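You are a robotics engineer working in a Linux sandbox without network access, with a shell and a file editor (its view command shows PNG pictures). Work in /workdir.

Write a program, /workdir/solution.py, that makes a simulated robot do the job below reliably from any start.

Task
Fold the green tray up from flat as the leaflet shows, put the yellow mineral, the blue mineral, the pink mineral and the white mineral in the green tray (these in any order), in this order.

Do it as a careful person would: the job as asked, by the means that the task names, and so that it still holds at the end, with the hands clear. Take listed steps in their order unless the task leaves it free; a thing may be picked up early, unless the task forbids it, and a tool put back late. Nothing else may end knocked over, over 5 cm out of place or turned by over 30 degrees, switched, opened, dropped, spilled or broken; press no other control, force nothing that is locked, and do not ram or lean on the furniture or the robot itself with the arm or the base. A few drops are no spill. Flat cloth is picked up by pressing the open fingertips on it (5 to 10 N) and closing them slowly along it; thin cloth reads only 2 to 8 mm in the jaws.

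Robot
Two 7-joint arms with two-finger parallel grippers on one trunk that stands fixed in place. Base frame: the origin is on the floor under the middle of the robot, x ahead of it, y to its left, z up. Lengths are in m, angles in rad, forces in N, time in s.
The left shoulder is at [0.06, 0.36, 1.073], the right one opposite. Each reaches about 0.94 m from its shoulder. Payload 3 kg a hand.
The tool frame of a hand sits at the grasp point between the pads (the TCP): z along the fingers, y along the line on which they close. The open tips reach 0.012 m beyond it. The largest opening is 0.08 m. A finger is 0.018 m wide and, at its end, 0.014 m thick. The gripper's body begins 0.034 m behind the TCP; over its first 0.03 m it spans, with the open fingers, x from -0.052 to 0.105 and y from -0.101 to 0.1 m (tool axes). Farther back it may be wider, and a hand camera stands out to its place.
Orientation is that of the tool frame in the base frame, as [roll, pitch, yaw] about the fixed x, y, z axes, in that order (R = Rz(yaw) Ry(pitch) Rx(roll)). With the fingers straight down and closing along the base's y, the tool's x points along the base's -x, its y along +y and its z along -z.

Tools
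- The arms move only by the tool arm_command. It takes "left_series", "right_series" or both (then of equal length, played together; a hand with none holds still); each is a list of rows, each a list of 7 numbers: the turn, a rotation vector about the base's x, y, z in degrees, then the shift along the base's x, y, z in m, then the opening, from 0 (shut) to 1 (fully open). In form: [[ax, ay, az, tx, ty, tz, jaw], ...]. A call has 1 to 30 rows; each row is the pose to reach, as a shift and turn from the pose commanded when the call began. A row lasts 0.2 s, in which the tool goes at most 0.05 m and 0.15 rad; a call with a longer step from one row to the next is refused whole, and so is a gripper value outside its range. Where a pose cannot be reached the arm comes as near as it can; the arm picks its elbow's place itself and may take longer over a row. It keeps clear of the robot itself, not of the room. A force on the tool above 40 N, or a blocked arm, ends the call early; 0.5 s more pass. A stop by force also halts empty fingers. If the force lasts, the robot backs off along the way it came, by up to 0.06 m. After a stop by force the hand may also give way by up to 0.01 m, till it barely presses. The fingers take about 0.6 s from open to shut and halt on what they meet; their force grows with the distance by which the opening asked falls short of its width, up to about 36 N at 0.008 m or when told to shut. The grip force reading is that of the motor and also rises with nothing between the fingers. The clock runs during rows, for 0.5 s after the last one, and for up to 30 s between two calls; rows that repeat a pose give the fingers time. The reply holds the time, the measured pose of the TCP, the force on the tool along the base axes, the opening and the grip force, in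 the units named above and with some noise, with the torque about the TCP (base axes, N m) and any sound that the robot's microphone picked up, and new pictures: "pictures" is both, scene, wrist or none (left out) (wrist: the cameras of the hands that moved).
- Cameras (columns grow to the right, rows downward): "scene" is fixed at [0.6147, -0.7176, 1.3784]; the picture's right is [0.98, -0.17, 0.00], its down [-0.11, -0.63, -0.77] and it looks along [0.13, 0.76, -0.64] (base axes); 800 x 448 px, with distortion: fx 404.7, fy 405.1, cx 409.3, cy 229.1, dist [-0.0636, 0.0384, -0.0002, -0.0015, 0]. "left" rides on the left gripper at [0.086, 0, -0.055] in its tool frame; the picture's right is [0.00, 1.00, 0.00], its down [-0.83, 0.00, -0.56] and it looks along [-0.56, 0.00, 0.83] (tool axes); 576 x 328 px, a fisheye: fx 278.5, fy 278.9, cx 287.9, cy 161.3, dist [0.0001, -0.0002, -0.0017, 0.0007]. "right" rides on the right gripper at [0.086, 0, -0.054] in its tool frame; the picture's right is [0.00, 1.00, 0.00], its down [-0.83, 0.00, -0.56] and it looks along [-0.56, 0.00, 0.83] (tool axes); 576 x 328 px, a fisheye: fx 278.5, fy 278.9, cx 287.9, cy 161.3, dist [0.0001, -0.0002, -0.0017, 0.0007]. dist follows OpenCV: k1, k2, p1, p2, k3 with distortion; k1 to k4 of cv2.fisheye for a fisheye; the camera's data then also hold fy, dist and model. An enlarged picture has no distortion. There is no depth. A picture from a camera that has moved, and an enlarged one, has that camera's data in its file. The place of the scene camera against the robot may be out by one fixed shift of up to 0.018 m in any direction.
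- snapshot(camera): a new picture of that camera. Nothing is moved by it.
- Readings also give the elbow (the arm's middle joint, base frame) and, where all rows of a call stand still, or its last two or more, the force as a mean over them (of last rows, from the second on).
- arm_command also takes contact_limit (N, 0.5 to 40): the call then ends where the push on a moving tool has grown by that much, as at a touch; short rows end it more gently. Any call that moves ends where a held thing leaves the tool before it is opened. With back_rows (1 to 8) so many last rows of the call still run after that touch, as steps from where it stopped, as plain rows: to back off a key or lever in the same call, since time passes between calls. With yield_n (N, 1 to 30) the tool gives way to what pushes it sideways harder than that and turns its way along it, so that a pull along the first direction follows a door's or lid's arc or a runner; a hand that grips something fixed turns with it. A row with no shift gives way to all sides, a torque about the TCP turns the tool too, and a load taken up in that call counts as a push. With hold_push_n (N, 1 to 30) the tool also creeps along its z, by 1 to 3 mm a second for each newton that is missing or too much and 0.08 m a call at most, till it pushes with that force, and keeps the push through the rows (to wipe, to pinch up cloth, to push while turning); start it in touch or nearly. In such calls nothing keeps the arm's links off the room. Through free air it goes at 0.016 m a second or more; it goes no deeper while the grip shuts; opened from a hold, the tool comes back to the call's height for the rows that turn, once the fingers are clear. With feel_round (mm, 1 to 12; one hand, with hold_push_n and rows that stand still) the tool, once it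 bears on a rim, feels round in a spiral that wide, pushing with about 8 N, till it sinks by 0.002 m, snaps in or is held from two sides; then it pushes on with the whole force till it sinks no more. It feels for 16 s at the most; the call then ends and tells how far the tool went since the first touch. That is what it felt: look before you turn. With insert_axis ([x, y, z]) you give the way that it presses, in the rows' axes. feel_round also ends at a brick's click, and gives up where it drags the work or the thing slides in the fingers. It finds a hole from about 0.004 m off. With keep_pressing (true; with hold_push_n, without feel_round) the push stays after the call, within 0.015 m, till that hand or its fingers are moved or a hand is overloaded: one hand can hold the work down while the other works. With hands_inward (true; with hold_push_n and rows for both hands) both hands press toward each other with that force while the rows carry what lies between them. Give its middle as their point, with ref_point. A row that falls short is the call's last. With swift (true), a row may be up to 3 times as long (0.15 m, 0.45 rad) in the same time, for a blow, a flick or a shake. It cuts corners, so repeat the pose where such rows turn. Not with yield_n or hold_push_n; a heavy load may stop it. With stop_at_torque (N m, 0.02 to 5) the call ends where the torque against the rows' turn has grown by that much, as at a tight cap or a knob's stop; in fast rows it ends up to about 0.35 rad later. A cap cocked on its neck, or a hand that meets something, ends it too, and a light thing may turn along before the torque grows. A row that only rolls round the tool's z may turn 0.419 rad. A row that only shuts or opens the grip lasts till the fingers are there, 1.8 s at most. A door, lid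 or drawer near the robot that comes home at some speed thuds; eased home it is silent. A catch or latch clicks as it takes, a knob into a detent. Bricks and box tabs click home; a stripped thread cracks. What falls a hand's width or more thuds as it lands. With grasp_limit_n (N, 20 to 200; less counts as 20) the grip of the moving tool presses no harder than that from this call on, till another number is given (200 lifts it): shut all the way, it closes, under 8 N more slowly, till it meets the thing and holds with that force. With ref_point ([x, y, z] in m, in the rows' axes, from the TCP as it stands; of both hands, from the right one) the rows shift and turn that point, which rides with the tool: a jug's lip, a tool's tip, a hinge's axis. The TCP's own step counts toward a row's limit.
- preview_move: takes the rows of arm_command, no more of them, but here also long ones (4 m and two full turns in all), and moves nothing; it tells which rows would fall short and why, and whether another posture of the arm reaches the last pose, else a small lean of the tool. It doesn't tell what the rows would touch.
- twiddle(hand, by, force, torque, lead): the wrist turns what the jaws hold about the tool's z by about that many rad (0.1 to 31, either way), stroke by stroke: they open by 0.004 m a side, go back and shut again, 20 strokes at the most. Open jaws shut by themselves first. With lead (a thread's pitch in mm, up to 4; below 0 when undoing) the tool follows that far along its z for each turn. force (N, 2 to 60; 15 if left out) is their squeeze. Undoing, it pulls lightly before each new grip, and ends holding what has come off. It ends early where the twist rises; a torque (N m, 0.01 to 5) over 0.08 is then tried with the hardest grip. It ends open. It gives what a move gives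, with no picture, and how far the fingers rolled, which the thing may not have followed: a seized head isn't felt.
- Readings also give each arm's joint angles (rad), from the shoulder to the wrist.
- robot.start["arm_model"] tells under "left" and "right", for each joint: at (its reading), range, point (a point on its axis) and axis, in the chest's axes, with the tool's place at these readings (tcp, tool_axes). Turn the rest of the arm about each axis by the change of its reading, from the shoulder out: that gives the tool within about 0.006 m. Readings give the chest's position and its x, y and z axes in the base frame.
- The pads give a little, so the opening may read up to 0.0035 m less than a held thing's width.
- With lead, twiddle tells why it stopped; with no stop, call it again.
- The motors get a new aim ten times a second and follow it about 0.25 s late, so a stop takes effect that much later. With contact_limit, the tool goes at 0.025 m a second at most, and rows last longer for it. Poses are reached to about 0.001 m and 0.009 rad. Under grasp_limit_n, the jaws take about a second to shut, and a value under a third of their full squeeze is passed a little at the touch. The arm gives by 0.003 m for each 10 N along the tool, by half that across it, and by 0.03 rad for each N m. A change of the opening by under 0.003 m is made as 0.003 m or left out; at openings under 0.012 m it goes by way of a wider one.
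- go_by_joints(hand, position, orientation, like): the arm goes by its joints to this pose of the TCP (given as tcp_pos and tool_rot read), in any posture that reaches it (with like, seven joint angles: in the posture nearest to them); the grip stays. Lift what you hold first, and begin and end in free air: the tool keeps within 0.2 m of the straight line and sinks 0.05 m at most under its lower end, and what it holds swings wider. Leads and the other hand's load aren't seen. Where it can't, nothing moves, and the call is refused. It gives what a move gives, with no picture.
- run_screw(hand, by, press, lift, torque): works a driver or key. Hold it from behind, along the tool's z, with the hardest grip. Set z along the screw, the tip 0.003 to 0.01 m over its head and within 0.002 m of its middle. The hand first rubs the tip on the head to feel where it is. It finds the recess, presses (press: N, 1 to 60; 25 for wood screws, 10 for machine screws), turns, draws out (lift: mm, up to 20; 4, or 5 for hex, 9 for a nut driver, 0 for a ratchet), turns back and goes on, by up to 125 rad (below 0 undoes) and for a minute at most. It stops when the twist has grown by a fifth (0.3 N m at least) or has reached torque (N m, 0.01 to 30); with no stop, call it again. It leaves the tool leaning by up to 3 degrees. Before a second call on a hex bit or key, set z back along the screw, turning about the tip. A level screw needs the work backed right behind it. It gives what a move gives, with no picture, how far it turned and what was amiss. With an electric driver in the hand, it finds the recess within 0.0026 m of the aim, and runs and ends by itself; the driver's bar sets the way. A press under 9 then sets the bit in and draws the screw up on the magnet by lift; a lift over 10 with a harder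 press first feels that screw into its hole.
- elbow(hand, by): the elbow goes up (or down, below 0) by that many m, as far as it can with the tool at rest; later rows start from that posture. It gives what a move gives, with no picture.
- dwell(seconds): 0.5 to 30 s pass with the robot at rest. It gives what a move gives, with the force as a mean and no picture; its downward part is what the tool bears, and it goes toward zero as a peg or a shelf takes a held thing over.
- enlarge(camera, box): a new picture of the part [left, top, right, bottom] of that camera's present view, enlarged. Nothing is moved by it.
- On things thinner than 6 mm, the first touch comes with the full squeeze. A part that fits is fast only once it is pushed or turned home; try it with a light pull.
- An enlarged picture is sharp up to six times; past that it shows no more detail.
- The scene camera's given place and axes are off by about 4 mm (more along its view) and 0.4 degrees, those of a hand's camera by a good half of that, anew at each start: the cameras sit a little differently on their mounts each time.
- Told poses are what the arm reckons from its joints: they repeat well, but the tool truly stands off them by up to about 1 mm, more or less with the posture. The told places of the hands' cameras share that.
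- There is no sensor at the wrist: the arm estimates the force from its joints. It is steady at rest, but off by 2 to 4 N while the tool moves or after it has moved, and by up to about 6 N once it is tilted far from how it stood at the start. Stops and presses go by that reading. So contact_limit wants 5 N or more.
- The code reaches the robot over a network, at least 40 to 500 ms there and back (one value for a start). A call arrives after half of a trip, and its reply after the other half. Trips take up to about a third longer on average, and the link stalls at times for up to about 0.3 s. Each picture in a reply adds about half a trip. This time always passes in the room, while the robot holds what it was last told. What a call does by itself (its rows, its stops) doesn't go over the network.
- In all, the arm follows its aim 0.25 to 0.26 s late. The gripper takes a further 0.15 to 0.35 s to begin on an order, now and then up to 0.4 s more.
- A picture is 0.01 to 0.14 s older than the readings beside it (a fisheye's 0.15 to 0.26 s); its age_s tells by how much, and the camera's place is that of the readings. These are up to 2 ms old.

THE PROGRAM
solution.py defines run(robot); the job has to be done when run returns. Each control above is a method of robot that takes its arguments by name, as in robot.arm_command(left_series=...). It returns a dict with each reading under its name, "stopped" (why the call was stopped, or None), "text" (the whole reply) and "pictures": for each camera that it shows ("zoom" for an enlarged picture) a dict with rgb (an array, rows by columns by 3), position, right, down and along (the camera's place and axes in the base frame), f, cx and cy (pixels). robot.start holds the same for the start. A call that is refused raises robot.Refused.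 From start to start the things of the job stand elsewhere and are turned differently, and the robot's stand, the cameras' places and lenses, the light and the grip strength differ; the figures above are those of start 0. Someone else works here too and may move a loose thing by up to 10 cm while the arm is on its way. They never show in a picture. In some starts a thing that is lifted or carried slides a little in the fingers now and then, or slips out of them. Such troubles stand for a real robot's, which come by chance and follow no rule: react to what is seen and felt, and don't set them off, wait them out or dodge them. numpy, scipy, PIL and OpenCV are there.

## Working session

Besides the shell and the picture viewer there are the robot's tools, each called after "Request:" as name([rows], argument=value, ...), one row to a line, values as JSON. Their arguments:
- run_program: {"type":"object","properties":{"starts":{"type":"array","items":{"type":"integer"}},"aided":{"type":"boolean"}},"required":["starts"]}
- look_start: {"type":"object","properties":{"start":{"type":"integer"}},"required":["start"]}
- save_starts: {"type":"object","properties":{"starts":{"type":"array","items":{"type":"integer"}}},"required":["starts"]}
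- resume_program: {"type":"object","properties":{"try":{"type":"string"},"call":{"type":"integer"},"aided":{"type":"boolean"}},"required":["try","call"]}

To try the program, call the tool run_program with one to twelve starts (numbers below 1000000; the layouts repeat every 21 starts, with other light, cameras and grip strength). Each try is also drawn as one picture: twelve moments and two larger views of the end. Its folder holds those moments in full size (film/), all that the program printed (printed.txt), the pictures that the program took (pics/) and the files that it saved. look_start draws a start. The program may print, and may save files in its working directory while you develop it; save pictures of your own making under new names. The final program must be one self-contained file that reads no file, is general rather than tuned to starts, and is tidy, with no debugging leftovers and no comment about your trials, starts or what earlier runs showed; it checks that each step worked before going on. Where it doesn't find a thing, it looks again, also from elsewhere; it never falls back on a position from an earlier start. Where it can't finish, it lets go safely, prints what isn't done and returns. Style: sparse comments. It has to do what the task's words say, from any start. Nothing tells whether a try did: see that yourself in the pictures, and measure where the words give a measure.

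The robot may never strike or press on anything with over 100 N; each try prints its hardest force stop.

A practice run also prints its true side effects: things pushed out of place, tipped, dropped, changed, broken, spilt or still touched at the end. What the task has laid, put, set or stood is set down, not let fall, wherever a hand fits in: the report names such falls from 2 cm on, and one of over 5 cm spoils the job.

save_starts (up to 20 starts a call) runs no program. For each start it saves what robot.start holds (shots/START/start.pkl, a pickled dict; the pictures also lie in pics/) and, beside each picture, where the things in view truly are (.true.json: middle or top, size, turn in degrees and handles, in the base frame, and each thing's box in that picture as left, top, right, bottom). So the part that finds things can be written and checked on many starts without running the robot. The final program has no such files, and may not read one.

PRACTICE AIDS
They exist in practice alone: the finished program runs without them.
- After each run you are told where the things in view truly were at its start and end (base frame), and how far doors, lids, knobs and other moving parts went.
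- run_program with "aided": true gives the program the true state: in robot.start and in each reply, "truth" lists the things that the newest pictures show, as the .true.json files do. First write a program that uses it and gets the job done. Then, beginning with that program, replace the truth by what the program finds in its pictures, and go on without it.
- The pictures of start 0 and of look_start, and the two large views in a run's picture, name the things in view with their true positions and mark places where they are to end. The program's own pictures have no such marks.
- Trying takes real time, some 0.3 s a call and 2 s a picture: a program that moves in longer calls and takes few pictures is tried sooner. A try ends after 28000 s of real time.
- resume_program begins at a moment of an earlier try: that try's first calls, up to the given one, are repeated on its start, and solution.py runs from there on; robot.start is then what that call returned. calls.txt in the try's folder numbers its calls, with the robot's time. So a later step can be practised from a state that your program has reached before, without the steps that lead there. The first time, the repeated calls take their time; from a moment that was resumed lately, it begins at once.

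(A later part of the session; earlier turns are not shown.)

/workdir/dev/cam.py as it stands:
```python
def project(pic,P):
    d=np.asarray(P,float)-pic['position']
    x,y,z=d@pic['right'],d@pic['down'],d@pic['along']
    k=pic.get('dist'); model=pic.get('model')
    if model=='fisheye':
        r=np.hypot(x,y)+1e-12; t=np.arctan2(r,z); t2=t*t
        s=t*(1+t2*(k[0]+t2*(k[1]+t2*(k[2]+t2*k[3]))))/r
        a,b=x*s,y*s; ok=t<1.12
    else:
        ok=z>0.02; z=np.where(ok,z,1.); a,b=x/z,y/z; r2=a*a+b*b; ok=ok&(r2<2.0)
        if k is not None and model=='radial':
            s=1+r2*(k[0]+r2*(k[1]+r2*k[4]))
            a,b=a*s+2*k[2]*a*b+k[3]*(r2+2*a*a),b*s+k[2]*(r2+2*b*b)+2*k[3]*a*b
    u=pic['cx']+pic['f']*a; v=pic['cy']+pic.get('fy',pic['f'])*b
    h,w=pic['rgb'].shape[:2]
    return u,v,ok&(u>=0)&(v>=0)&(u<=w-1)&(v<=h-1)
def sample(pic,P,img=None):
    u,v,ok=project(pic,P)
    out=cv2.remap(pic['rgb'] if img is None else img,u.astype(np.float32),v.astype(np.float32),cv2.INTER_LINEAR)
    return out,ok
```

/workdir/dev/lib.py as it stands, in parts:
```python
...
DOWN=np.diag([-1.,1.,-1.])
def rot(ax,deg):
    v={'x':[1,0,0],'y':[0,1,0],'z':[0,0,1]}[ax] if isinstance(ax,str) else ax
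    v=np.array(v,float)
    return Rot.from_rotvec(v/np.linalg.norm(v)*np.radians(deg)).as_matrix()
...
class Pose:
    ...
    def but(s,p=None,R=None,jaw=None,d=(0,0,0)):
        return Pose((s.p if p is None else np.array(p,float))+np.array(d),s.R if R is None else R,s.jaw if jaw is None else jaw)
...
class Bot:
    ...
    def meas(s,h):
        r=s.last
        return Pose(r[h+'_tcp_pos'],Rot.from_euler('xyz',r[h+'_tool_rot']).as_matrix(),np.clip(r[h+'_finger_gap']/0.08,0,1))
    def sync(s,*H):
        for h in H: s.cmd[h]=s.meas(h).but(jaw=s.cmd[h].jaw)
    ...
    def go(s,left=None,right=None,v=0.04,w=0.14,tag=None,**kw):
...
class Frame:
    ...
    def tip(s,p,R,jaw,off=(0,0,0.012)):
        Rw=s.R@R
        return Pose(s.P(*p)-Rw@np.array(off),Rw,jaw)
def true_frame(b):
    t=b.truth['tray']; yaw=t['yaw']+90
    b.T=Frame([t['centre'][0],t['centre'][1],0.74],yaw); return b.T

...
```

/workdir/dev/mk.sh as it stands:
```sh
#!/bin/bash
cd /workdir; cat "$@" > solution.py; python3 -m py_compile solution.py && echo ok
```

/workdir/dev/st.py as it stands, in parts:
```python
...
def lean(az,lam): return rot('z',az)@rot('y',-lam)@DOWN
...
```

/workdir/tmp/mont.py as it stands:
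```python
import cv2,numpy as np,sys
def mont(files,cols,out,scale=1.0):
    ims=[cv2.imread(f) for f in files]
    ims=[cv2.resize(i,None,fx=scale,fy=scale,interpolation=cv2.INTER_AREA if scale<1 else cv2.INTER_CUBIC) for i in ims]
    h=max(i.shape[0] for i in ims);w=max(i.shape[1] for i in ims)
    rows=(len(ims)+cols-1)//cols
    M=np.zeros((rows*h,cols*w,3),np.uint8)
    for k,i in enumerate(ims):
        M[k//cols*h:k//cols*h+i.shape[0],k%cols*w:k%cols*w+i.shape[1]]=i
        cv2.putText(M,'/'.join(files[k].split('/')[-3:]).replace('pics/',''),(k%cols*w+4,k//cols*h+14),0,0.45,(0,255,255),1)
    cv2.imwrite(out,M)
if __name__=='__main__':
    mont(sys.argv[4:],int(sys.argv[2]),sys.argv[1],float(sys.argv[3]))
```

Request:
resume_program(try="031_start16", call=128, aided=true)

```text
start 16: the program ran to its end; ended at 353 s after 11 calls; force stops 1, the hardest at 45 N; side effects: sp tray left roll is still touched; picture: runs/032_start16/film.png
truly, at the start (base frame, m): green tray middle [0.737, -0.031, 0.741], turned -95.0 degrees; yellow mineral middle [0.653, 0.224, 0.758], turned -118.0 degrees; green tray inside top [0.741, -0.031, 0.743], turned -95.0 degrees; blue mineral middle [0.816, 0.25, 0.759], turned -109.0 degrees; pink mineral middle [0.602, -0.316, 0.759], turned -114.0 degrees; white mineral middle [0.791, -0.348, 0.759], turned -101.0 degrees; green tray right front ear middle [0.642, -0.14, 0.741], turned to 0.0 degrees (shut 90.0, open 0.0); green tray left inner wall middle [0.752, 0.141, 0.741], turned to 0.0 degrees (shut 90.0, open 0.0); green tray left front ear middle [0.663, 0.093, 0.741], turned to 0.0 degrees (shut 90.0, open 0.0); green tray left wall top middle [0.749, 0.114, 0.741], turned to 0.0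 degrees (shut 90.0, open 0.0); green tray left outer wall middle [0.747, 0.086, 0.741], turned to 0.0 degrees (shut 90.0, open 0.0); green tray right inner wall middle [0.722, -0.202, 0.741], turned to 0.0 degrees (shut 90.0, open 0.0); green tray right wall top middle [0.724, -0.175, 0.741], turned to 0.0 degrees (shut 90.0, open 0.0); green tray right outer wall middle [0.726, -0.148, 0.741], turned to 0.0 degrees (shut 90.0, open 0.0); green tray front wall middle [0.651, -0.023, 0.741], turned to 0.0 degrees (shut 90.0, open 0.0); green tray left back ear middle [0.831, 0.079, 0.741], turned to 0.0 degrees (shut 90.0, open 0.0)
truly, at the end (base frame, m): green tray middle [0.627, -0.041, 0.741], turned -90.0 degrees; yellow mineral middle [0.653, 0.224, 0.758], turned -118.0 degrees; green tray inside top [0.631, -0.041, 0.743], turned -90.0 degrees; blue mineral middle [0.816, 0.25, 0.759], turned -109.0 degrees; pink mineral middle [0.602, -0.316, 0.759], turned -114.0 degrees; white mineral middle [0.791, -0.348, 0.759], turned -101.0 degrees; green tray left wall top middle [0.627, 0.049, 0.791], turned to 67.2 degrees (shut 90.0, open 0.0); green tray left inner wall middle [0.627, 0.029, 0.777], turned to 65.0 degrees (shut 90.0, open 0.0); green tray left outer wall middle [0.627, 0.052, 0.766], turned to 89.2 degrees (shut 90.0, open 0.0); green tray left front ear middle [0.59, 0.049, 0.767], turned to 89.4 degrees (shut 90.0, open 0.0); green tray left back ear middle [0.663, 0.049, 0.767], turned to 89.5 degrees (shut 90.0, open 0.0); green tray back wall middle [0.69, -0.042, 0.766], turned to 85.0 degrees (shut 90.0, open 0.0); green tray front wall middle [0.563, -0.041, 0.766], turned to 84.1 degrees (shut 90.0, open 0.0); green tray right front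 ear middle [0.589, -0.128, 0.767], turned to 97.7 degrees (shut 90.0, open 0.0); green tray right back ear middle [0.663, -0.131, 0.767], turned to 89.9 degrees (shut 90.0, open 0.0); green tray right outer wall middle [0.626, -0.159, 0.742], turned to 0.3 degrees (shut 90.0, open 0.0)
truly, parts that move: green tray right front ear turns from 90 (shut) to 0 (open) degrees: 0 at the start, 0 to 98.1 on the way, 97.7 at the end; green tray left inner wall turns from 90 (shut) to 0 (open) degrees: 0 at the start, 0 to 111.2 on the way, 65 at the end; green tray left front ear turns from 90 (shut) to 0 (open) degrees: 0 at the start, 0 to 90.1 on the way, 89.4 at the end; green tray left wall top turns from 90 (shut) to 0 (open) degrees: 0 at the start, 0 to 94.7 on the way, 67.2 at the end; green tray left outer wall turns from 90 (shut) to 0 (open) degrees: 0 at the start, 0 to 90.5 on the way, 89.2 at the end; green tray right inner wall turns from 90 (shut) to 0 (open) degrees: 0 at the start, 0 to 0 on the way, 0 at the end; green tray right wall top turns from 90 (shut) to 0 (open) degrees: 0 at the start, 0 to 0 on the way, 0 at the end; green tray right outer wall turns from 90 (shut) to 0 (open) degrees: 0 at the start, 0 to 0.3 on the way, 0.3 at the end
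[up] t=335.9 L e=-2.0,0.1,-10.5 F=-1,0,-0 g=39.6 | F=84.1 B=85.0 LFe=89.5 RFe=97.7 LBe=89.5 RBe=89.9 Lo=89.6 Lt=70.2 Li=107.5 @0.626,-0.04 0 t0
[look] t=341.5 R e=0.0,-0.3,0.1 F=0,-0,-1 g=79.7 | F=84.1 B=85.0 LFe=89.5 RFe=97.7 LBe=89.5 RBe=89.9 Lo=89.6 Lt=70.2 Li=107.5 @0.626,-0.04 0 t0
[dz0.002] t=348.8 L e=-1.1,-0.5,1.5 F=-7,3,24 g=0.0 | F=84.1 B=85.0 LFe=89.5 RFe=97.7 LBe=89.5 RBe=89.9 Lo=89.7 Lt=70.7 Li=106.8 @0.626,-0.04 0 t0
[dz0.004] t=349.9 L e=-1.3,-1.0,3.1 F=-10,4,29 g=0.0 | F=84.1 B=85.0 LFe=89.8 RFe=97.7 LBe=89.7 RBe=89.9 Lo=90.2 Lt=70.0 Li=107.4 @0.626,-0.041 0 t0
[dz0.007] t=351.0 L e=-1.0,-1.3,6.1 F=-12,5,35 g=0.0 | F=84.1 B=85.0 LFe=90.1 RFe=97.7 LBe=90.0 RBe=89.9 Lo=90.5 Lt=69.8 Li=107.6 @0.627,-0.041 0 t0
[ABORT dz0.01] t=352.1 L e=0.0,0.0,0.0 F=-1,1,4 g=10.0 STOP:stopped in row 2 (left hand): the force on the tool passed its limit at 45  | stops so far: 1, the hardest at 45 N | F=84.1 B=85.0 LFe=89.1 RFe=97.7 LBe=89.3 RBe=89.9 Lo=86.7 Lt=62.5 Li=77.1 @0.627,-0.041 0 t0
```

```bash
cd /workdir; ls runs/032_start16/pics; cd runs/032_start16/pics; python3 - <<'EOF'
from PIL import Image
import glob
for f in sorted(glob.glob('*.png')): print(f, Image.open(f).size)
EOF
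```

```text
164_left.json
164_left.png
168_right.json
168_right.png
169_zoom.json
169_zoom.png
177_scene.json
177_scene.png
164_left.png (576, 328)
168_right.png (576, 328)
169_zoom.png (576, 576)
177_scene.png (800, 448)
```

View /workdir/runs/032_start16/pics/169_zoom.png

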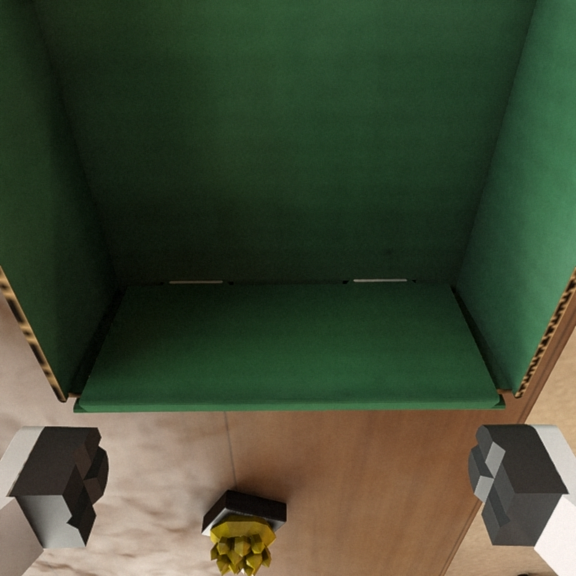

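View /workdir/runs/032_start16/pics/168_right.png

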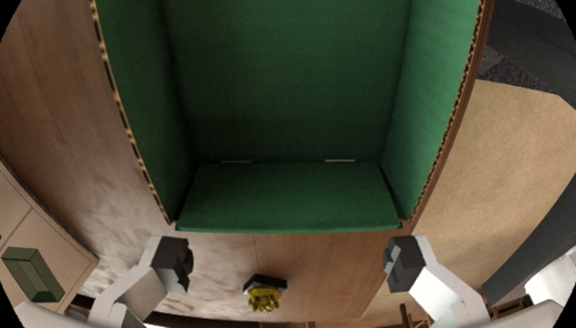

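```bash
cd /workdir; cat >> dev/st.py <<'EOF'
def look(target,az,dist,pitch,jaw=1):
    al=rot('z',az)@np.array([np.cos(np.radians(pitch)),0,-np.sin(np.radians(pitch))])
    R=rot('z',az)@rot('y',pitch-56)@DOWN
    return Pose(np.array(target)-al*dist-R@np.array([0.086,0,-0.055]),R,jaw)
def shot(b,h,p,half):
    pic=b.r.snapshot(camera=h)['pictures'][h]; u,v,ok=project(pic,np.array([p]))
    k=pic['f']*half/np.linalg.norm(np.array(p)-pic['position'])
    return b.r.enlarge(camera=h,box=[int(max(0,u[0]-k)),int(max(0,v[0]-k)),int(min(576,u[0]+k)),int(min(328,v[0]+k))])['pictures']['zoom']
EOF
cat > dev/e2.py <<'EOF'
def job(robot,b):
    T=true_frame(b); sv=1; w='left'
    b.go(left=b.cmd[w].but(d=(0,0,0.07)),v=0.01,tag='up'); b.sync('left')
    b.go(left=T.tip((0,0.3,0.15),lean(-90,12),0))
    P=look(T.P(0,0.085,0.005),90,0.17,45)
    b.go(right=[P.but(d=(0,0,0.05)),P],tag='look')
    shot(b,'right',T.P(0.032,0.085,0.005),0.028); shot(b,'right',T.P(-0.05,0.088,0.045),0.028)
    P=look(T.P(0,-0.087,0.003),90,0.15,75)
    b.go(right=P,tag='look2'); shot(b,'right',T.P(0.032,-0.087,0.003),0.028)
    P=look(T.P(0,-0.17,0.003),90,0.15,75)
    b.go(right=P,tag='look3'); shot(b,'right',T.P(0.032,-0.185,0.003),0.035); shot(b,'right',T.P(0.0,-0.16,0.003),0.08)
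    b.go(left=look([0.9,0.05,0.85],0,0.33,35),tag='leaf'); robot.snapshot(camera='left')
    shot(b,'left',[0.9,0.05,0.85],0.17)
EOF
sh dev/mk.sh dev/lib.py dev/cam.py dev/st.py dev/e2.py
```

```text
ok
```

Request:
resume_program(try="031_start16", call=128, aided=true)

```text
start 16: the program ran to its end; ended at 353 s after 19 calls; force stops 0; side effects: none; picture: runs/033_start16/film.png
truly, at the start (base frame, m): green tray middle [0.737, -0.031, 0.741], turned -95.0 degrees; yellow mineral middle [0.653, 0.224, 0.758], turned -118.0 degrees; green tray inside top [0.741, -0.031, 0.743], turned -95.0 degrees; blue mineral middle [0.816, 0.25, 0.759], turned -109.0 degrees; pink mineral middle [0.602, -0.316, 0.759], turned -114.0 degrees; white mineral middle [0.791, -0.348, 0.759], turned -101.0 degrees; green tray right front ear middle [0.642, -0.14, 0.741], turned to 0.0 degrees (shut 90.0, open 0.0); green tray left inner wall middle [0.752, 0.141, 0.741], turned to 0.0 degrees (shut 90.0, open 0.0); green tray left front ear middle [0.663, 0.093, 0.741], turned to 0.0 degrees (shut 90.0, open 0.0); green tray left wall top middle [0.749, 0.114, 0.741], turned to 0.0 degrees (shut 90.0, open 0.0); green tray left outer wall middle [0.747, 0.086, 0.741], turned to 0.0 degrees (shut 90.0, open 0.0); green tray right inner wall middle [0.722, -0.202, 0.741], turned to 0.0 degrees (shut 90.0, open 0.0); green tray right wall top middle [0.724, -0.175, 0.741], turned to 0.0 degrees (shut 90.0, open 0.0); green tray right outer wall middle [0.726, -0.148, 0.741], turned to 0.0 degrees (shut 90.0, open 0.0); green tray front wall middle [0.651, -0.023, 0.741], turned to 0.0 degrees (shut 90.0, open 0.0); green tray left back ear middle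 [0.831, 0.079, 0.741], turned to 0.0 degrees (shut 90.0, open 0.0)
truly, at the end (base frame, m): green tray middle [0.626, -0.04, 0.741], turned -90.0 degrees; yellow mineral middle [0.653, 0.224, 0.758], turned -118.0 degrees; green tray inside top [0.63, -0.04, 0.743], turned -90.0 degrees; blue mineral middle [0.816, 0.25, 0.759], turned -109.0 degrees; pink mineral middle [0.602, -0.316, 0.759], turned -114.0 degrees; white mineral middle [0.791, -0.348, 0.759], turned -101.0 degrees; green tray right wall top middle [0.626, -0.185, 0.742], turned to 0.0 degrees (shut 90.0, open 0.0); green tray right inner wall middle [0.626, -0.212, 0.742], turned to 0.0 degrees (shut 90.0, open 0.0); green tray right outer wall middle [0.626, -0.158, 0.742], turned to 0.3 degrees (shut 90.0, open 0.0); green tray right back ear middle [0.662, -0.13, 0.767], turned to 89.9 degrees (shut 90.0, open 0.0); green tray right front ear middle [0.588, -0.126, 0.767], turned to 97.7 degrees (shut 90.0, open 0.0); green tray back wall middle [0.689, -0.04, 0.766], turned to 85.0 degrees (shut 90.0, open 0.0); green tray front wall middle [0.562, -0.04, 0.766], turned to 84.1 degrees (shut 90.0, open 0.0); green tray left inner wall middle [0.626, 0.046, 0.768], turned to 107.5 degrees (shut 90.0, open 0.0); green tray left wall top middle [0.626, 0.05, 0.791], turned to 70.2 degrees (shut 90.0, open 0.0); green tray left outer wall middle [0.626, 0.053, 0.766], turned to 89.6 degrees (shut 90.0, open 0.0)
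truly, parts that move: green tray right front ear turns from 90 (shut) to 0 (open) degrees: 0 at the start, 0 to 97.7 on the way, 97.7 at the end; green tray left inner wall turns from 90 (shut) to 0 (open) degrees: 0 at the start, 0 to 107.5 on the way, 107.5 at the end; green tray left front ear turns from 90 (shut) to 0 (open) degrees: 0 at the start, 0 to 89.5 on the way, 89.5 at the end; green tray left wall top turns from 90 (shut) to 0 (open) degrees: 0 at the start, 0 to 70.2 on the way, 70.2 at the end; green tray left outer wall turns from 90 (shut) to 0 (open) degrees: 0 at the start, 0 to 89.6 on the way, 89.6 at the end; green tray right inner wall turns from 90 (shut) to 0 (open) degrees: 0 at the start, 0 to 0 on the way, 0 at the end; green tray right wall top turns from 90 (shut) to 0 (open) degrees: 0 at the start, 0 to 0 on the way, 0 at the end; green tray right outer wall turns from 90 (shut) to 0 (open) degrees: 0 at the start, 0 to 0.3 on the way, 0.3 at the end
[up] t=336.1 L e=-1.8,0.4,-10.6 F=-0,1,-1 g=39.6 | F=84.1 B=85.0 LFe=89.5 RFe=97.7 LBe=89.5 RBe=89.9 Lo=89.6 Lt=70.2 Li=107.5 @0.626,-0.04 0 t0
[look] t=341.7 R e=-0.1,-0.1,-0.0 F=1,0,1 g=79.7 | F=84.1 B=85.0 LFe=89.5 RFe=97.7 LBe=89.5 RBe=89.9 Lo=89.6 Lt=70.2 Li=107.5 @0.626,-0.04 0 t0
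[look2] t=344.8 R e=-0.2,-0.1,0.2 F=1,2,0 g=79.7 | F=84.1 B=85.0 RFe=97.7 RBe=89.9 Lo=89.6 Lt=70.2 Li=107.5 @0.626,-0.04 0 t0
[look3] t=346.8 R e=0.3,-0.1,-0.2 F=1,2,-0 g=79.7 | F=84.1 B=85.0 LFe=89.5 RFe=97.7 RBe=89.9 Lt=70.2 Li=107.5 @0.626,-0.04 0 t0
[leaf] t=351.5 L e=-0.1,-0.5,0.2 F=1,1,-1 g=79.6 | F=84.1 B=85.0 LFe=89.5 RFe=97.7 RBe=89.9 Lt=70.2 Li=107.5 @0.626,-0.04 0 t0
```

```bash
cd /workdir; ls runs/033_start16/pics/*zoom.png; python3 tmp/mont.py tmp/m1.png 3 0.9 runs/033_start16/pics/*zoom.png
```

```text
runs/033_start16/pics/170_zoom.png
runs/033_start16/pics/172_zoom.png
runs/033_start16/pics/175_zoom.png
runs/033_start16/pics/178_zoom.png
runs/033_start16/pics/180_zoom.png
runs/033_start16/pics/185_zoom.png
```

View /workdir/tmp/m1.png

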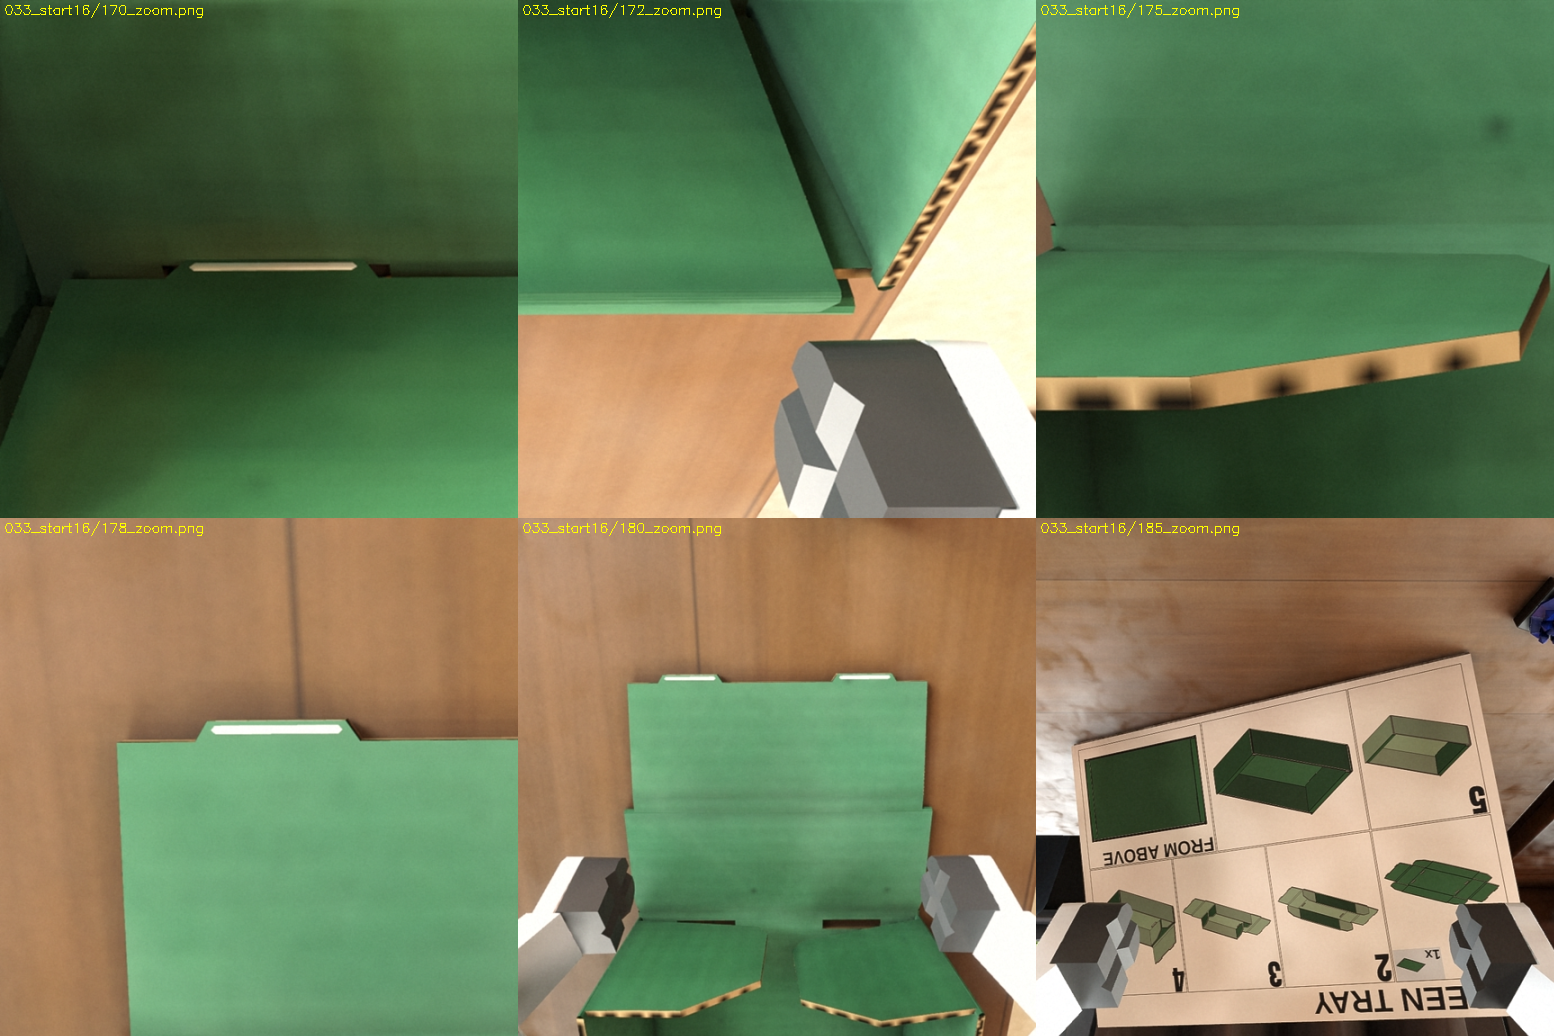

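```bash
cd /workdir; cat > dev/e2.py <<'EOF'
def job(robot,b):
    T=true_frame(b); sv=1; w='left'
    def fork(v,z,lam,g): return T.tip((0,sv*v,z),rot('x',-sv*lam)@DOWN,g/0.08,(0,-sv*g/2,0.012))
    def step(z,g,n=2):
        gg=max(g,0.009)
        try: b.go(**{w:[fork(0.0945-gg,z,0,gg).but(jaw=g/0.08)]*n},v=0.004,tag=f'z{z} g{g}')
        except Abort: pass
        print('   tip z %.4f'%(b.meas(w).p[2]-0.752), b.last[w+'_finger_force'])
    for z in (0.012,0.008,0.005,0.002,-0.001): step(z,0.025)
    for g in (0.018,0.014,0.0,0.014): step(-0.001,g,3)
    step(0.02,0.03)
    b.go(left=b.cmd[w].but(d=(0,0,0.06),jaw=0.5),v=0.01,tag='up')
EOF
sh dev/mk.sh dev/lib.py dev/cam.py dev/st.py dev/e2.py
```

```text
ok
```

Request:
resume_program(try="029_start16", call=117, aided=true)

```text
start 16: the program ran to its end; ended at 335 s after 11 calls; force stops 0; side effects: sp tray left side is still touched; sp tray left inner is still touched; picture: runs/034_start16/film.png
truly, at the start (base frame, m): green tray middle [0.737, -0.031, 0.741], turned -95.0 degrees; yellow mineral middle [0.653, 0.224, 0.758], turned -118.0 degrees; green tray inside top [0.741, -0.031, 0.743], turned -95.0 degrees; blue mineral middle [0.816, 0.25, 0.759], turned -109.0 degrees; pink mineral middle [0.602, -0.316, 0.759], turned -114.0 degrees; white mineral middle [0.791, -0.348, 0.759], turned -101.0 degrees; green tray right front ear middle [0.642, -0.14, 0.741], turned to 0.0 degrees (shut 90.0, open 0.0); green tray left inner wall middle [0.752, 0.141, 0.741], turned to 0.0 degrees (shut 90.0, open 0.0); green tray left front ear middle [0.663, 0.093, 0.741], turned to 0.0 degrees (shut 90.0, open 0.0); green tray left wall top middle [0.749, 0.114, 0.741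], turned to 0.0 degrees (shut 90.0, open 0.0); green tray left outer wall middle [0.747, 0.086, 0.741], turned to 0.0 degrees (shut 90.0, open 0.0); green tray right inner wall middle [0.722, -0.202, 0.741], turned to 0.0 degrees (shut 90.0, open 0.0); green tray right wall top middle [0.724, -0.175, 0.741], turned to 0.0 degrees (shut 90.0, open 0.0); green tray right outer wall middle [0.726, -0.148, 0.741], turned to 0.0 degrees (shut 90.0, open 0.0); green tray front wall middle [0.651, -0.023, 0.741], turned to 0.0 degrees (shut 90.0, open 0.0); green tray left back ear middle [0.831, 0.079, 0.741], turned to 0.0 degrees (shut 90.0, open 0.0)
truly, at the end (base frame, m): green tray middle [0.623, -0.031, 0.778], turned -90.0 degrees; yellow mineral middle [0.653, 0.224, 0.758], turned -118.0 degrees; green tray inside top [0.627, -0.031, 0.779], turned -90.0 degrees; blue mineral middle [0.816, 0.25, 0.759], turned -109.0 degrees; pink mineral middle [0.602, -0.316, 0.759], turned -114.0 degrees; white mineral middle [0.791, -0.348, 0.759], turned -101.0 degrees; green tray left inner wall middle [0.623, 0.033, 0.83], turned to 58.1 degrees (shut 90.0, open 0.0); green tray left wall top middle [0.623, 0.053, 0.845], turned to 71.1 degrees (shut 90.0, open 0.0); green tray left outer wall middle [0.623, 0.058, 0.821], turned to 83.1 degrees (shut 90.0, open 0.0); green tray left front ear middle [0.586, 0.053, 0.821], turned to 88.5 degrees (shut 90.0, open 0.0); green tray left back ear middle [0.659, 0.052, 0.821], turned to 89.0 degrees (shut 90.0, open 0.0); green tray front wall middle [0.559, -0.036, 0.801], turned to 84.7 degrees (shut 90.0, open 0.0); green tray back wall middle [0.687, -0.036, 0.801], turned to 85.0 degrees (shut 90.0, open 0.0); green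 tray right back ear middle [0.66, -0.124, 0.784], turned to 89.9 degrees (shut 90.0, open 0.0); green tray right front ear middle [0.586, -0.12, 0.784], turned to 97.7 degrees (shut 90.0, open 0.0); green tray right wall top middle [0.623, -0.173, 0.75], turned to 0.6 degrees (shut 90.0, open 0.0)
truly, parts that move: green tray right front ear turns from 90 (shut) to 0 (open) degrees: 0 at the start, 0 to 98.1 on the way, 97.7 at the end; green tray left inner wall turns from 90 (shut) to 0 (open) degrees: 0 at the start, 0 to 76 on the way, 58.1 at the end; green tray left front ear turns from 90 (shut) to 0 (open) degrees: 0 at the start, 0 to 89.8 on the way, 88.5 at the end; green tray left wall top turns from 90 (shut) to 0 (open) degrees: 0 at the start, 0 to 94.7 on the way, 71.1 at the end; green tray left outer wall turns from 90 (shut) to 0 (open) degrees: 0 at the start, 0 to 88.6 on the way, 83.1 at the end; green tray right inner wall turns from 90 (shut) to 0 (open) degrees: 0 at the start, 0 to 0 on the way, 0 at the end; green tray right wall top turns from 90 (shut) to 0 (open) degrees: 0 at the start, 0 to 0.6 on the way, 0.6 at the end; green tray right outer wall turns from 90 (shut) to 0 (open) degrees: 0 at the start, 0 to 0 on the way, 0 at the end
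[z0.012 g0.025] t=320.0 L e=0.0,0.1,-0.7 F=-0,1,1 g=24.8 | F=84.3 B=85.1 LFe=89.3 RFe=97.9 LBe=89.3 RBe=90.1 Lo=88.2 Lt=83.8 Li=76.0 @0.624,-0.042 0 t0
   tip z 0.0113 1.8
[z0.008 g0.025] t=321.1 L e=0.1,0.1,-0.3 F=-0,0,2 g=24.8 | F=84.3 B=85.1 LFe=89.3 RFe=97.9 LBe=89.3 RBe=90.1 Lo=88.4 Lt=86.2 Li=75.0 @0.624,-0.041 0 t0
   tip z 0.0077 0.9
[z0.005 g0.025] t=322.2 L e=0.0,0.4,0.0 F=-0,-0,3 g=24.8 | F=84.3 B=85.1 LFe=89.3 RFe=97.9 LBe=89.3 RBe=90.1 Lo=88.4 Lt=87.3 Li=73.8 @0.623,-0.041 0 t0
   tip z 0.0050 1.3
[z0.002 g0.025] t=323.4 L e=0.2,0.2,2.7 F=-3,1,9 g=25.2 | F=84.4 B=85.1 LFe=89.3 RFe=97.9 LBe=89.3 RBe=90.1 Lo=88.5 Lt=89.2 Li=71.6 @0.624,-0.041 0 t0
   tip z 0.0047 2.2
[z-0.001 g0.025] t=324.5 L e=0.4,-0.1,5.3 F=-4,2,13 g=25.2 | F=84.7 B=85.1 LFe=89.4 RFe=97.9 LBe=89.4 RBe=90.1 Lo=88.6 Lt=91.3 Li=69.2 @0.624,-0.041 0 t0
   tip z 0.0043 2.3
[z-0.001 g0.018] t=326.3 L e=0.6,-2.6,5.4 F=-2,-4,12 g=24.0 | F=84.7 B=85.1 LFe=89.4 RFe=97.9 LBe=89.4 RBe=90.1 Lo=88.6 Lt=91.1 Li=70.6 @0.624,-0.041 0 t1
   tip z 0.0044 28.5
[z-0.001 g0.014] t=327.7 L e=0.7,-2.7,5.1 F=-1,-5,12 g=24.0 | F=84.7 B=85.1 LFe=89.3 RFe=97.9 LBe=89.4 RBe=90.1 Lo=88.6 Lt=91.0 Li=70.9 @0.624,-0.039 0 t1
   tip z 0.0041 28.5
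[z-0.001 g0.0] t=329.0 L e=0.7,-2.9,5.1 F=-1,-6,12 g=23.8 | F=84.7 B=85.1 LFe=89.3 RFe=97.9 LBe=89.4 RBe=90.1 Lo=88.6 Lt=90.8 Li=71.0 @0.624,-0.037 0 t1
   tip z 0.0041 28.3
[z-0.001 g0.014] t=330.3 L e=1.1,-0.4,5.1 F=-3,-0,12 g=23.6 | F=84.7 B=85.1 LFe=89.3 RFe=97.9 LBe=89.4 RBe=90.1 Lo=88.6 Lt=90.5 Li=71.6 @0.625,-0.037 0 t0
   tip z 0.0041 27.1
[z0.02 g0.03] t=333.0 L e=0.2,1.1,-1.1 F=-2,-1,-1 g=30.1 | F=84.7 B=85.1 LFe=89.2 RFe=97.8 LBe=89.3 RBe=90.0 Lo=87.5 Lt=80.5 Li=72.8 @0.623,-0.04 0 t2
   tip z 0.0189 0.5
[up] t=334.9 L e=-0.3,1.0,-1.0 F=0,-2,-0 g=40.1 | F=84.7 B=85.0 LFe=88.5 RFe=97.7 LBe=89.0 RBe=89.9 Lo=83.2 Lt=71.1 Li=58.2 @0.623,-0.031 0 t12
```

```bash
cd /workdir; cat > dev/e2.py <<'EOF'
def job(robot,b):
    T=true_frame(b); sv=1; w='left'
    def fork(v,z,lam,g): return T.tip((0,sv*v,z),rot('x',-sv*lam)@DOWN,g/0.08,(0,-sv*g/2,0.012))
    def step(z,g,n=2):
        gg=max(g,0.011)
        try: b.go(**{w:[fork(0.0945-gg,z,0,gg).but(jaw=g/0.08)]*n},v=0.004,tag=f'z{z} g{g}')
        except Abort: pass
        print('   tip z %.4f'%(b.meas(w).p[2]-0.752), b.last[w+'_finger_force'])
    step(0.012,0.025); step(0.012,0.018,3); step(0.012,0.0125,3)
    for z in (0.007,0.003,-0.001): step(z,0.0125)
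    for g in (0.0,0.014,0.0,0.014): step(-0.001,g,3)
    step(0.02,0.02); step(0.02,0.035)
EOF
sh dev/mk.sh dev/lib.py dev/cam.py dev/st.py dev/e2.py
```

```text
ok
```

Request:
resume_program(try="029_start16", call=117, aided=true)

```text
start 16: the program ran to its end; ended at 337 s after 12 calls; force stops 0; side effects: none; picture: runs/035_start16/film.png
truly, at the start (base frame, m): green tray middle [0.737, -0.031, 0.741], turned -95.0 degrees; yellow mineral middle [0.653, 0.224, 0.758], turned -118.0 degrees; green tray inside top [0.741, -0.031, 0.743], turned -95.0 degrees; blue mineral middle [0.816, 0.25, 0.759], turned -109.0 degrees; pink mineral middle [0.602, -0.316, 0.759], turned -114.0 degrees; white mineral middle [0.791, -0.348, 0.759], turned -101.0 degrees; green tray right front ear middle [0.642, -0.14, 0.741], turned to 0.0 degrees (shut 90.0, open 0.0); green tray left inner wall middle [0.752, 0.141, 0.741], turned to 0.0 degrees (shut 90.0, open 0.0); green tray left front ear middle [0.663, 0.093, 0.741], turned to 0.0 degrees (shut 90.0, open 0.0); green tray left wall top middle [0.749, 0.114, 0.741], turned to 0.0 degrees (shut 90.0, open 0.0); green tray left outer wall middle [0.747, 0.086, 0.741], turned to 0.0 degrees (shut 90.0, open 0.0); green tray right inner wall middle [0.722, -0.202, 0.741], turned to 0.0 degrees (shut 90.0, open 0.0); green tray right wall top middle [0.724, -0.175, 0.741], turned to 0.0 degrees (shut 90.0, open 0.0); green tray right outer wall middle [0.726, -0.148, 0.741], turned to 0.0 degrees (shut 90.0, open 0.0); green tray front wall middle [0.651, -0.023, 0.741], turned to 0.0 degrees (shut 90.0, open 0.0); green tray left back ear middle [0.831, 0.079, 0.741], turned to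 0.0 degrees (shut 90.0, open 0.0)
truly, at the end (base frame, m): green tray middle [0.624, -0.043, 0.741], turned -90.0 degrees; yellow mineral middle [0.653, 0.224, 0.758], turned -118.0 degrees; green tray inside top [0.628, -0.043, 0.743], turned -90.0 degrees; blue mineral middle [0.816, 0.25, 0.759], turned -109.0 degrees; pink mineral middle [0.602, -0.316, 0.759], turned -114.0 degrees; white mineral middle [0.791, -0.348, 0.759], turned -101.0 degrees; green tray left inner wall middle [0.624, 0.043, 0.766], turned to 89.1 degrees (shut 90.0, open 0.0); green tray left outer wall middle [0.624, 0.05, 0.766], turned to 89.4 degrees (shut 90.0, open 0.0); green tray left wall top middle [0.624, 0.047, 0.79], turned to 90.1 degrees (shut 90.0, open 0.0); green tray left front ear middle [0.589, 0.047, 0.765], turned to 89.5 degrees (shut 90.0, open 0.0); green tray left back ear middle [0.66, 0.047, 0.765], turned to 89.5 degrees (shut 90.0, open 0.0); green tray front wall middle [0.562, -0.044, 0.766], turned to 88.0 degrees (shut 90.0, open 0.0); green tray back wall middle [0.687, -0.043, 0.766], turned to 88.0 degrees (shut 90.0, open 0.0); green tray right back ear middle [0.66, -0.133, 0.765], turned to 89.8 degrees (shut 90.0, open 0.0); green tray right front ear middle [0.589, -0.13, 0.765], turned to 97.6 degrees (shut 90.0, open 0.0); green tray right wall top middle [0.625, -0.188, 0.742], turned to -0.0 degrees (shut 90.0, open 0.0)
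truly, parts that move: green tray right front ear turns from 90 (shut) to 0 (open) degrees: 0 at the start, 0 to 98.1 on the way, 97.6 at the end; green tray left inner wall turns from 90 (shut) to 0 (open) degrees: 0 at the start, 0 to 101.2 on the way, 89.1 at the end; green tray left front ear turns from 90 (shut) to 0 (open) degrees: 0 at the start, 0 to 89.8 on the way, 89.5 at the end; green tray left wall top turns from 90 (shut) to 0 (open) degrees: 0 at the start, 0 to 94.7 on the way, 90.1 at the end; green tray left outer wall turns from 90 (shut) to 0 (open) degrees: 0 at the start, 0 to 90 on the way, 89.4 at the end; green tray right inner wall turns from 90 (shut) to 0 (open) degrees: 0 at the start, 0 to 0 on the way, 0 at the end; green tray right wall top turns from 90 (shut) to 0 (open) degrees: 0 at the start, 0 to 0 on the way, -0 at the end; green tray right outer wall turns from 90 (shut) to 0 (open) degrees: 0 at the start, 0 to 0 on the way, 0 at the end
[z0.012 g0.025] t=320.2 L e=-0.4,0.4,-0.4 F=-1,0,0 g=34.7 | F=84.3 B=85.1 LFe=89.1 RFe=97.9 LBe=89.3 RBe=90.1 Lo=87.3 Lt=78.6 Li=71.9 @0.623,-0.038 0 t0
   tip z 0.0116 1.6
[z0.012 g0.018] t=322.3 L e=-0.1,0.3,-0.7 F=0,-1,-0 g=18.2 | F=84.3 B=85.1 LFe=89.4 RFe=97.7 LBe=89.4 RBe=89.9 Lo=88.7 Lt=77.5 Li=90.6 @0.623,-0.041 0 t0
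   tip z 0.0113 1.4
[z0.012 g0.0125] t=324.1 L e=0.0,0.6,-0.8 F=0,1,-1 g=12.4 | F=84.3 B=85.0 LFe=89.5 RFe=97.7 LBe=89.5 RBe=89.9 Lo=89.5 Lt=77.7 Li=101.2 @0.624,-0.041 0 t0
   tip z 0.0112 0.1
[z0.007 g0.0125] t=325.4 L e=-0.2,0.8,-0.5 F=0,0,0 g=12.4 | F=84.3 B=85.0 LFe=89.5 RFe=97.7 LBe=89.5 RBe=89.9 Lo=89.5 Lt=77.7 Li=101.2 @0.624,-0.041 0 t0
   tip z 0.0065 0.0
[z0.003 g0.0125] t=326.6 L e=0.6,-0.3,2.2 F=-3,1,5 g=12.4 | heard: click, click | F=87.7 B=87.9 LFe=89.5 RFe=97.7 LBe=89.5 RBe=89.9 Lo=89.7 Lt=81.1 Li=97.9 @0.624,-0.042 0 t0
   tip z 0.0052 0.0
[z-0.001 g0.0125] t=327.7 L e=0.7,-0.8,5.7 F=-5,1,12 g=12.6 | F=87.9 B=88.0 LFe=89.8 RFe=97.7 LBe=89.8 RBe=89.9 Lo=90.0 Lt=85.3 Li=93.9 @0.624,-0.042 0 t0
   tip z 0.0047 0.3
[z-0.001 g0.0] t=329.9 L e=1.2,-1.3,5.6 F=-1,-1,9 g=9.4 | F=88.0 B=88.0 LFe=89.5 RFe=97.6 LBe=89.5 RBe=89.8 Lo=89.5 Lt=88.4 Li=92.2 @0.624,-0.043 0 t0
   tip z 0.0046 33.1
[z-0.001 g0.014] t=331.2 L e=1.2,-0.1,5.5 F=-1,0,10 g=14.3 | F=88.0 B=88.0 LFe=89.5 RFe=97.6 LBe=89.5 RBe=89.8 Lo=89.6 Lt=88.6 Li=90.6 @0.624,-0.043 0 t0
   tip z 0.0045 0.0
[z-0.001 g0.0] t=332.5 L e=1.1,-1.6,5.4 F=-2,-1,10 g=9.4 | F=88.0 B=88.0 LFe=89.5 RFe=97.6 LBe=89.5 RBe=89.8 Lo=89.6 Lt=90.0 Li=90.6 @0.624,-0.043 0 t0
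   tip z 0.0044 33.4
[z-0.001 g0.014] t=333.9 L e=1.2,-0.3,5.3 F=-2,1,10 g=14.3 | F=88.0 B=88.0 LFe=89.7 RFe=97.6 LBe=89.7 RBe=89.8 Lo=89.6 Lt=90.0 Li=89.1 @0.624,-0.043 0 t0
   tip z 0.0043 0.1
[z0.02 g0.02] t=336.0 L e=0.2,0.7,-0.5 F=-0,1,-2 g=20.2 | F=88.0 B=88.0 LFe=89.5 RFe=97.6 LBe=89.5 RBe=89.8 Lo=89.4 Lt=90.1 Li=89.1 @0.624,-0.043 0 t0
   tip z 0.0195 0.0
[z0.02 g0.035] t=337.3 L e=0.3,0.8,-0.8 F=-0,1,-1 g=35.4 | F=88.0 B=88.0 LFe=89.5 RFe=97.6 LBe=89.5 RBe=89.8 Lo=89.4 Lt=90.1 Li=89.1 @0.624,-0.043 0 t0
   tip z 0.0192 0.0
```

```bash
cd /workdir
cat tmp/mont.py; ls shots/3 shots/3/pics; python3 tmp/mont.py tmp/m1.png 4 0.5 $(for i in $(seq 0 19); do ls shots/$i/pics/*scene.png; done)
```

```text
import cv2,numpy as np,sys
def mont(files,cols,out,scale=1.0):
    ims=[cv2.imread(f) for f in files]
    ims=[cv2.resize(i,None,fx=scale,fy=scale,interpolation=cv2.INTER_AREA if scale<1 else cv2.INTER_CUBIC) for i in ims]
    h=max(i.shape[0] for i in ims);w=max(i.shape[1] for i in ims)
    rows=(len(ims)+cols-1)//cols
    M=np.zeros((rows*h,cols*w,3),np.uint8)
    for k,i in enumerate(ims):
        M[k//cols*h:k//cols*h+i.shape[0],k%cols*w:k%cols*w+i.shape[1]]=i
        cv2.putText(M,'/'.join(files[k].split('/')[-3:]).replace('pics/',''),(k%cols*w+4,k//cols*h+14),0,0.45,(0,255,255),1)
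    cv2.imwrite(out,M)
if __name__=='__main__':
    mont(sys.argv[4:],int(sys.argv[2]),sys.argv[1],float(sys.argv[3]))
shots/3:
pics
start.pkl

shots/3/pics:
000_left.json
000_left.png
000_left.true.json
000_right.json
000_right.png
000_right.true.json
000_scene.json
000_scene.png
000_scene.true.json
```

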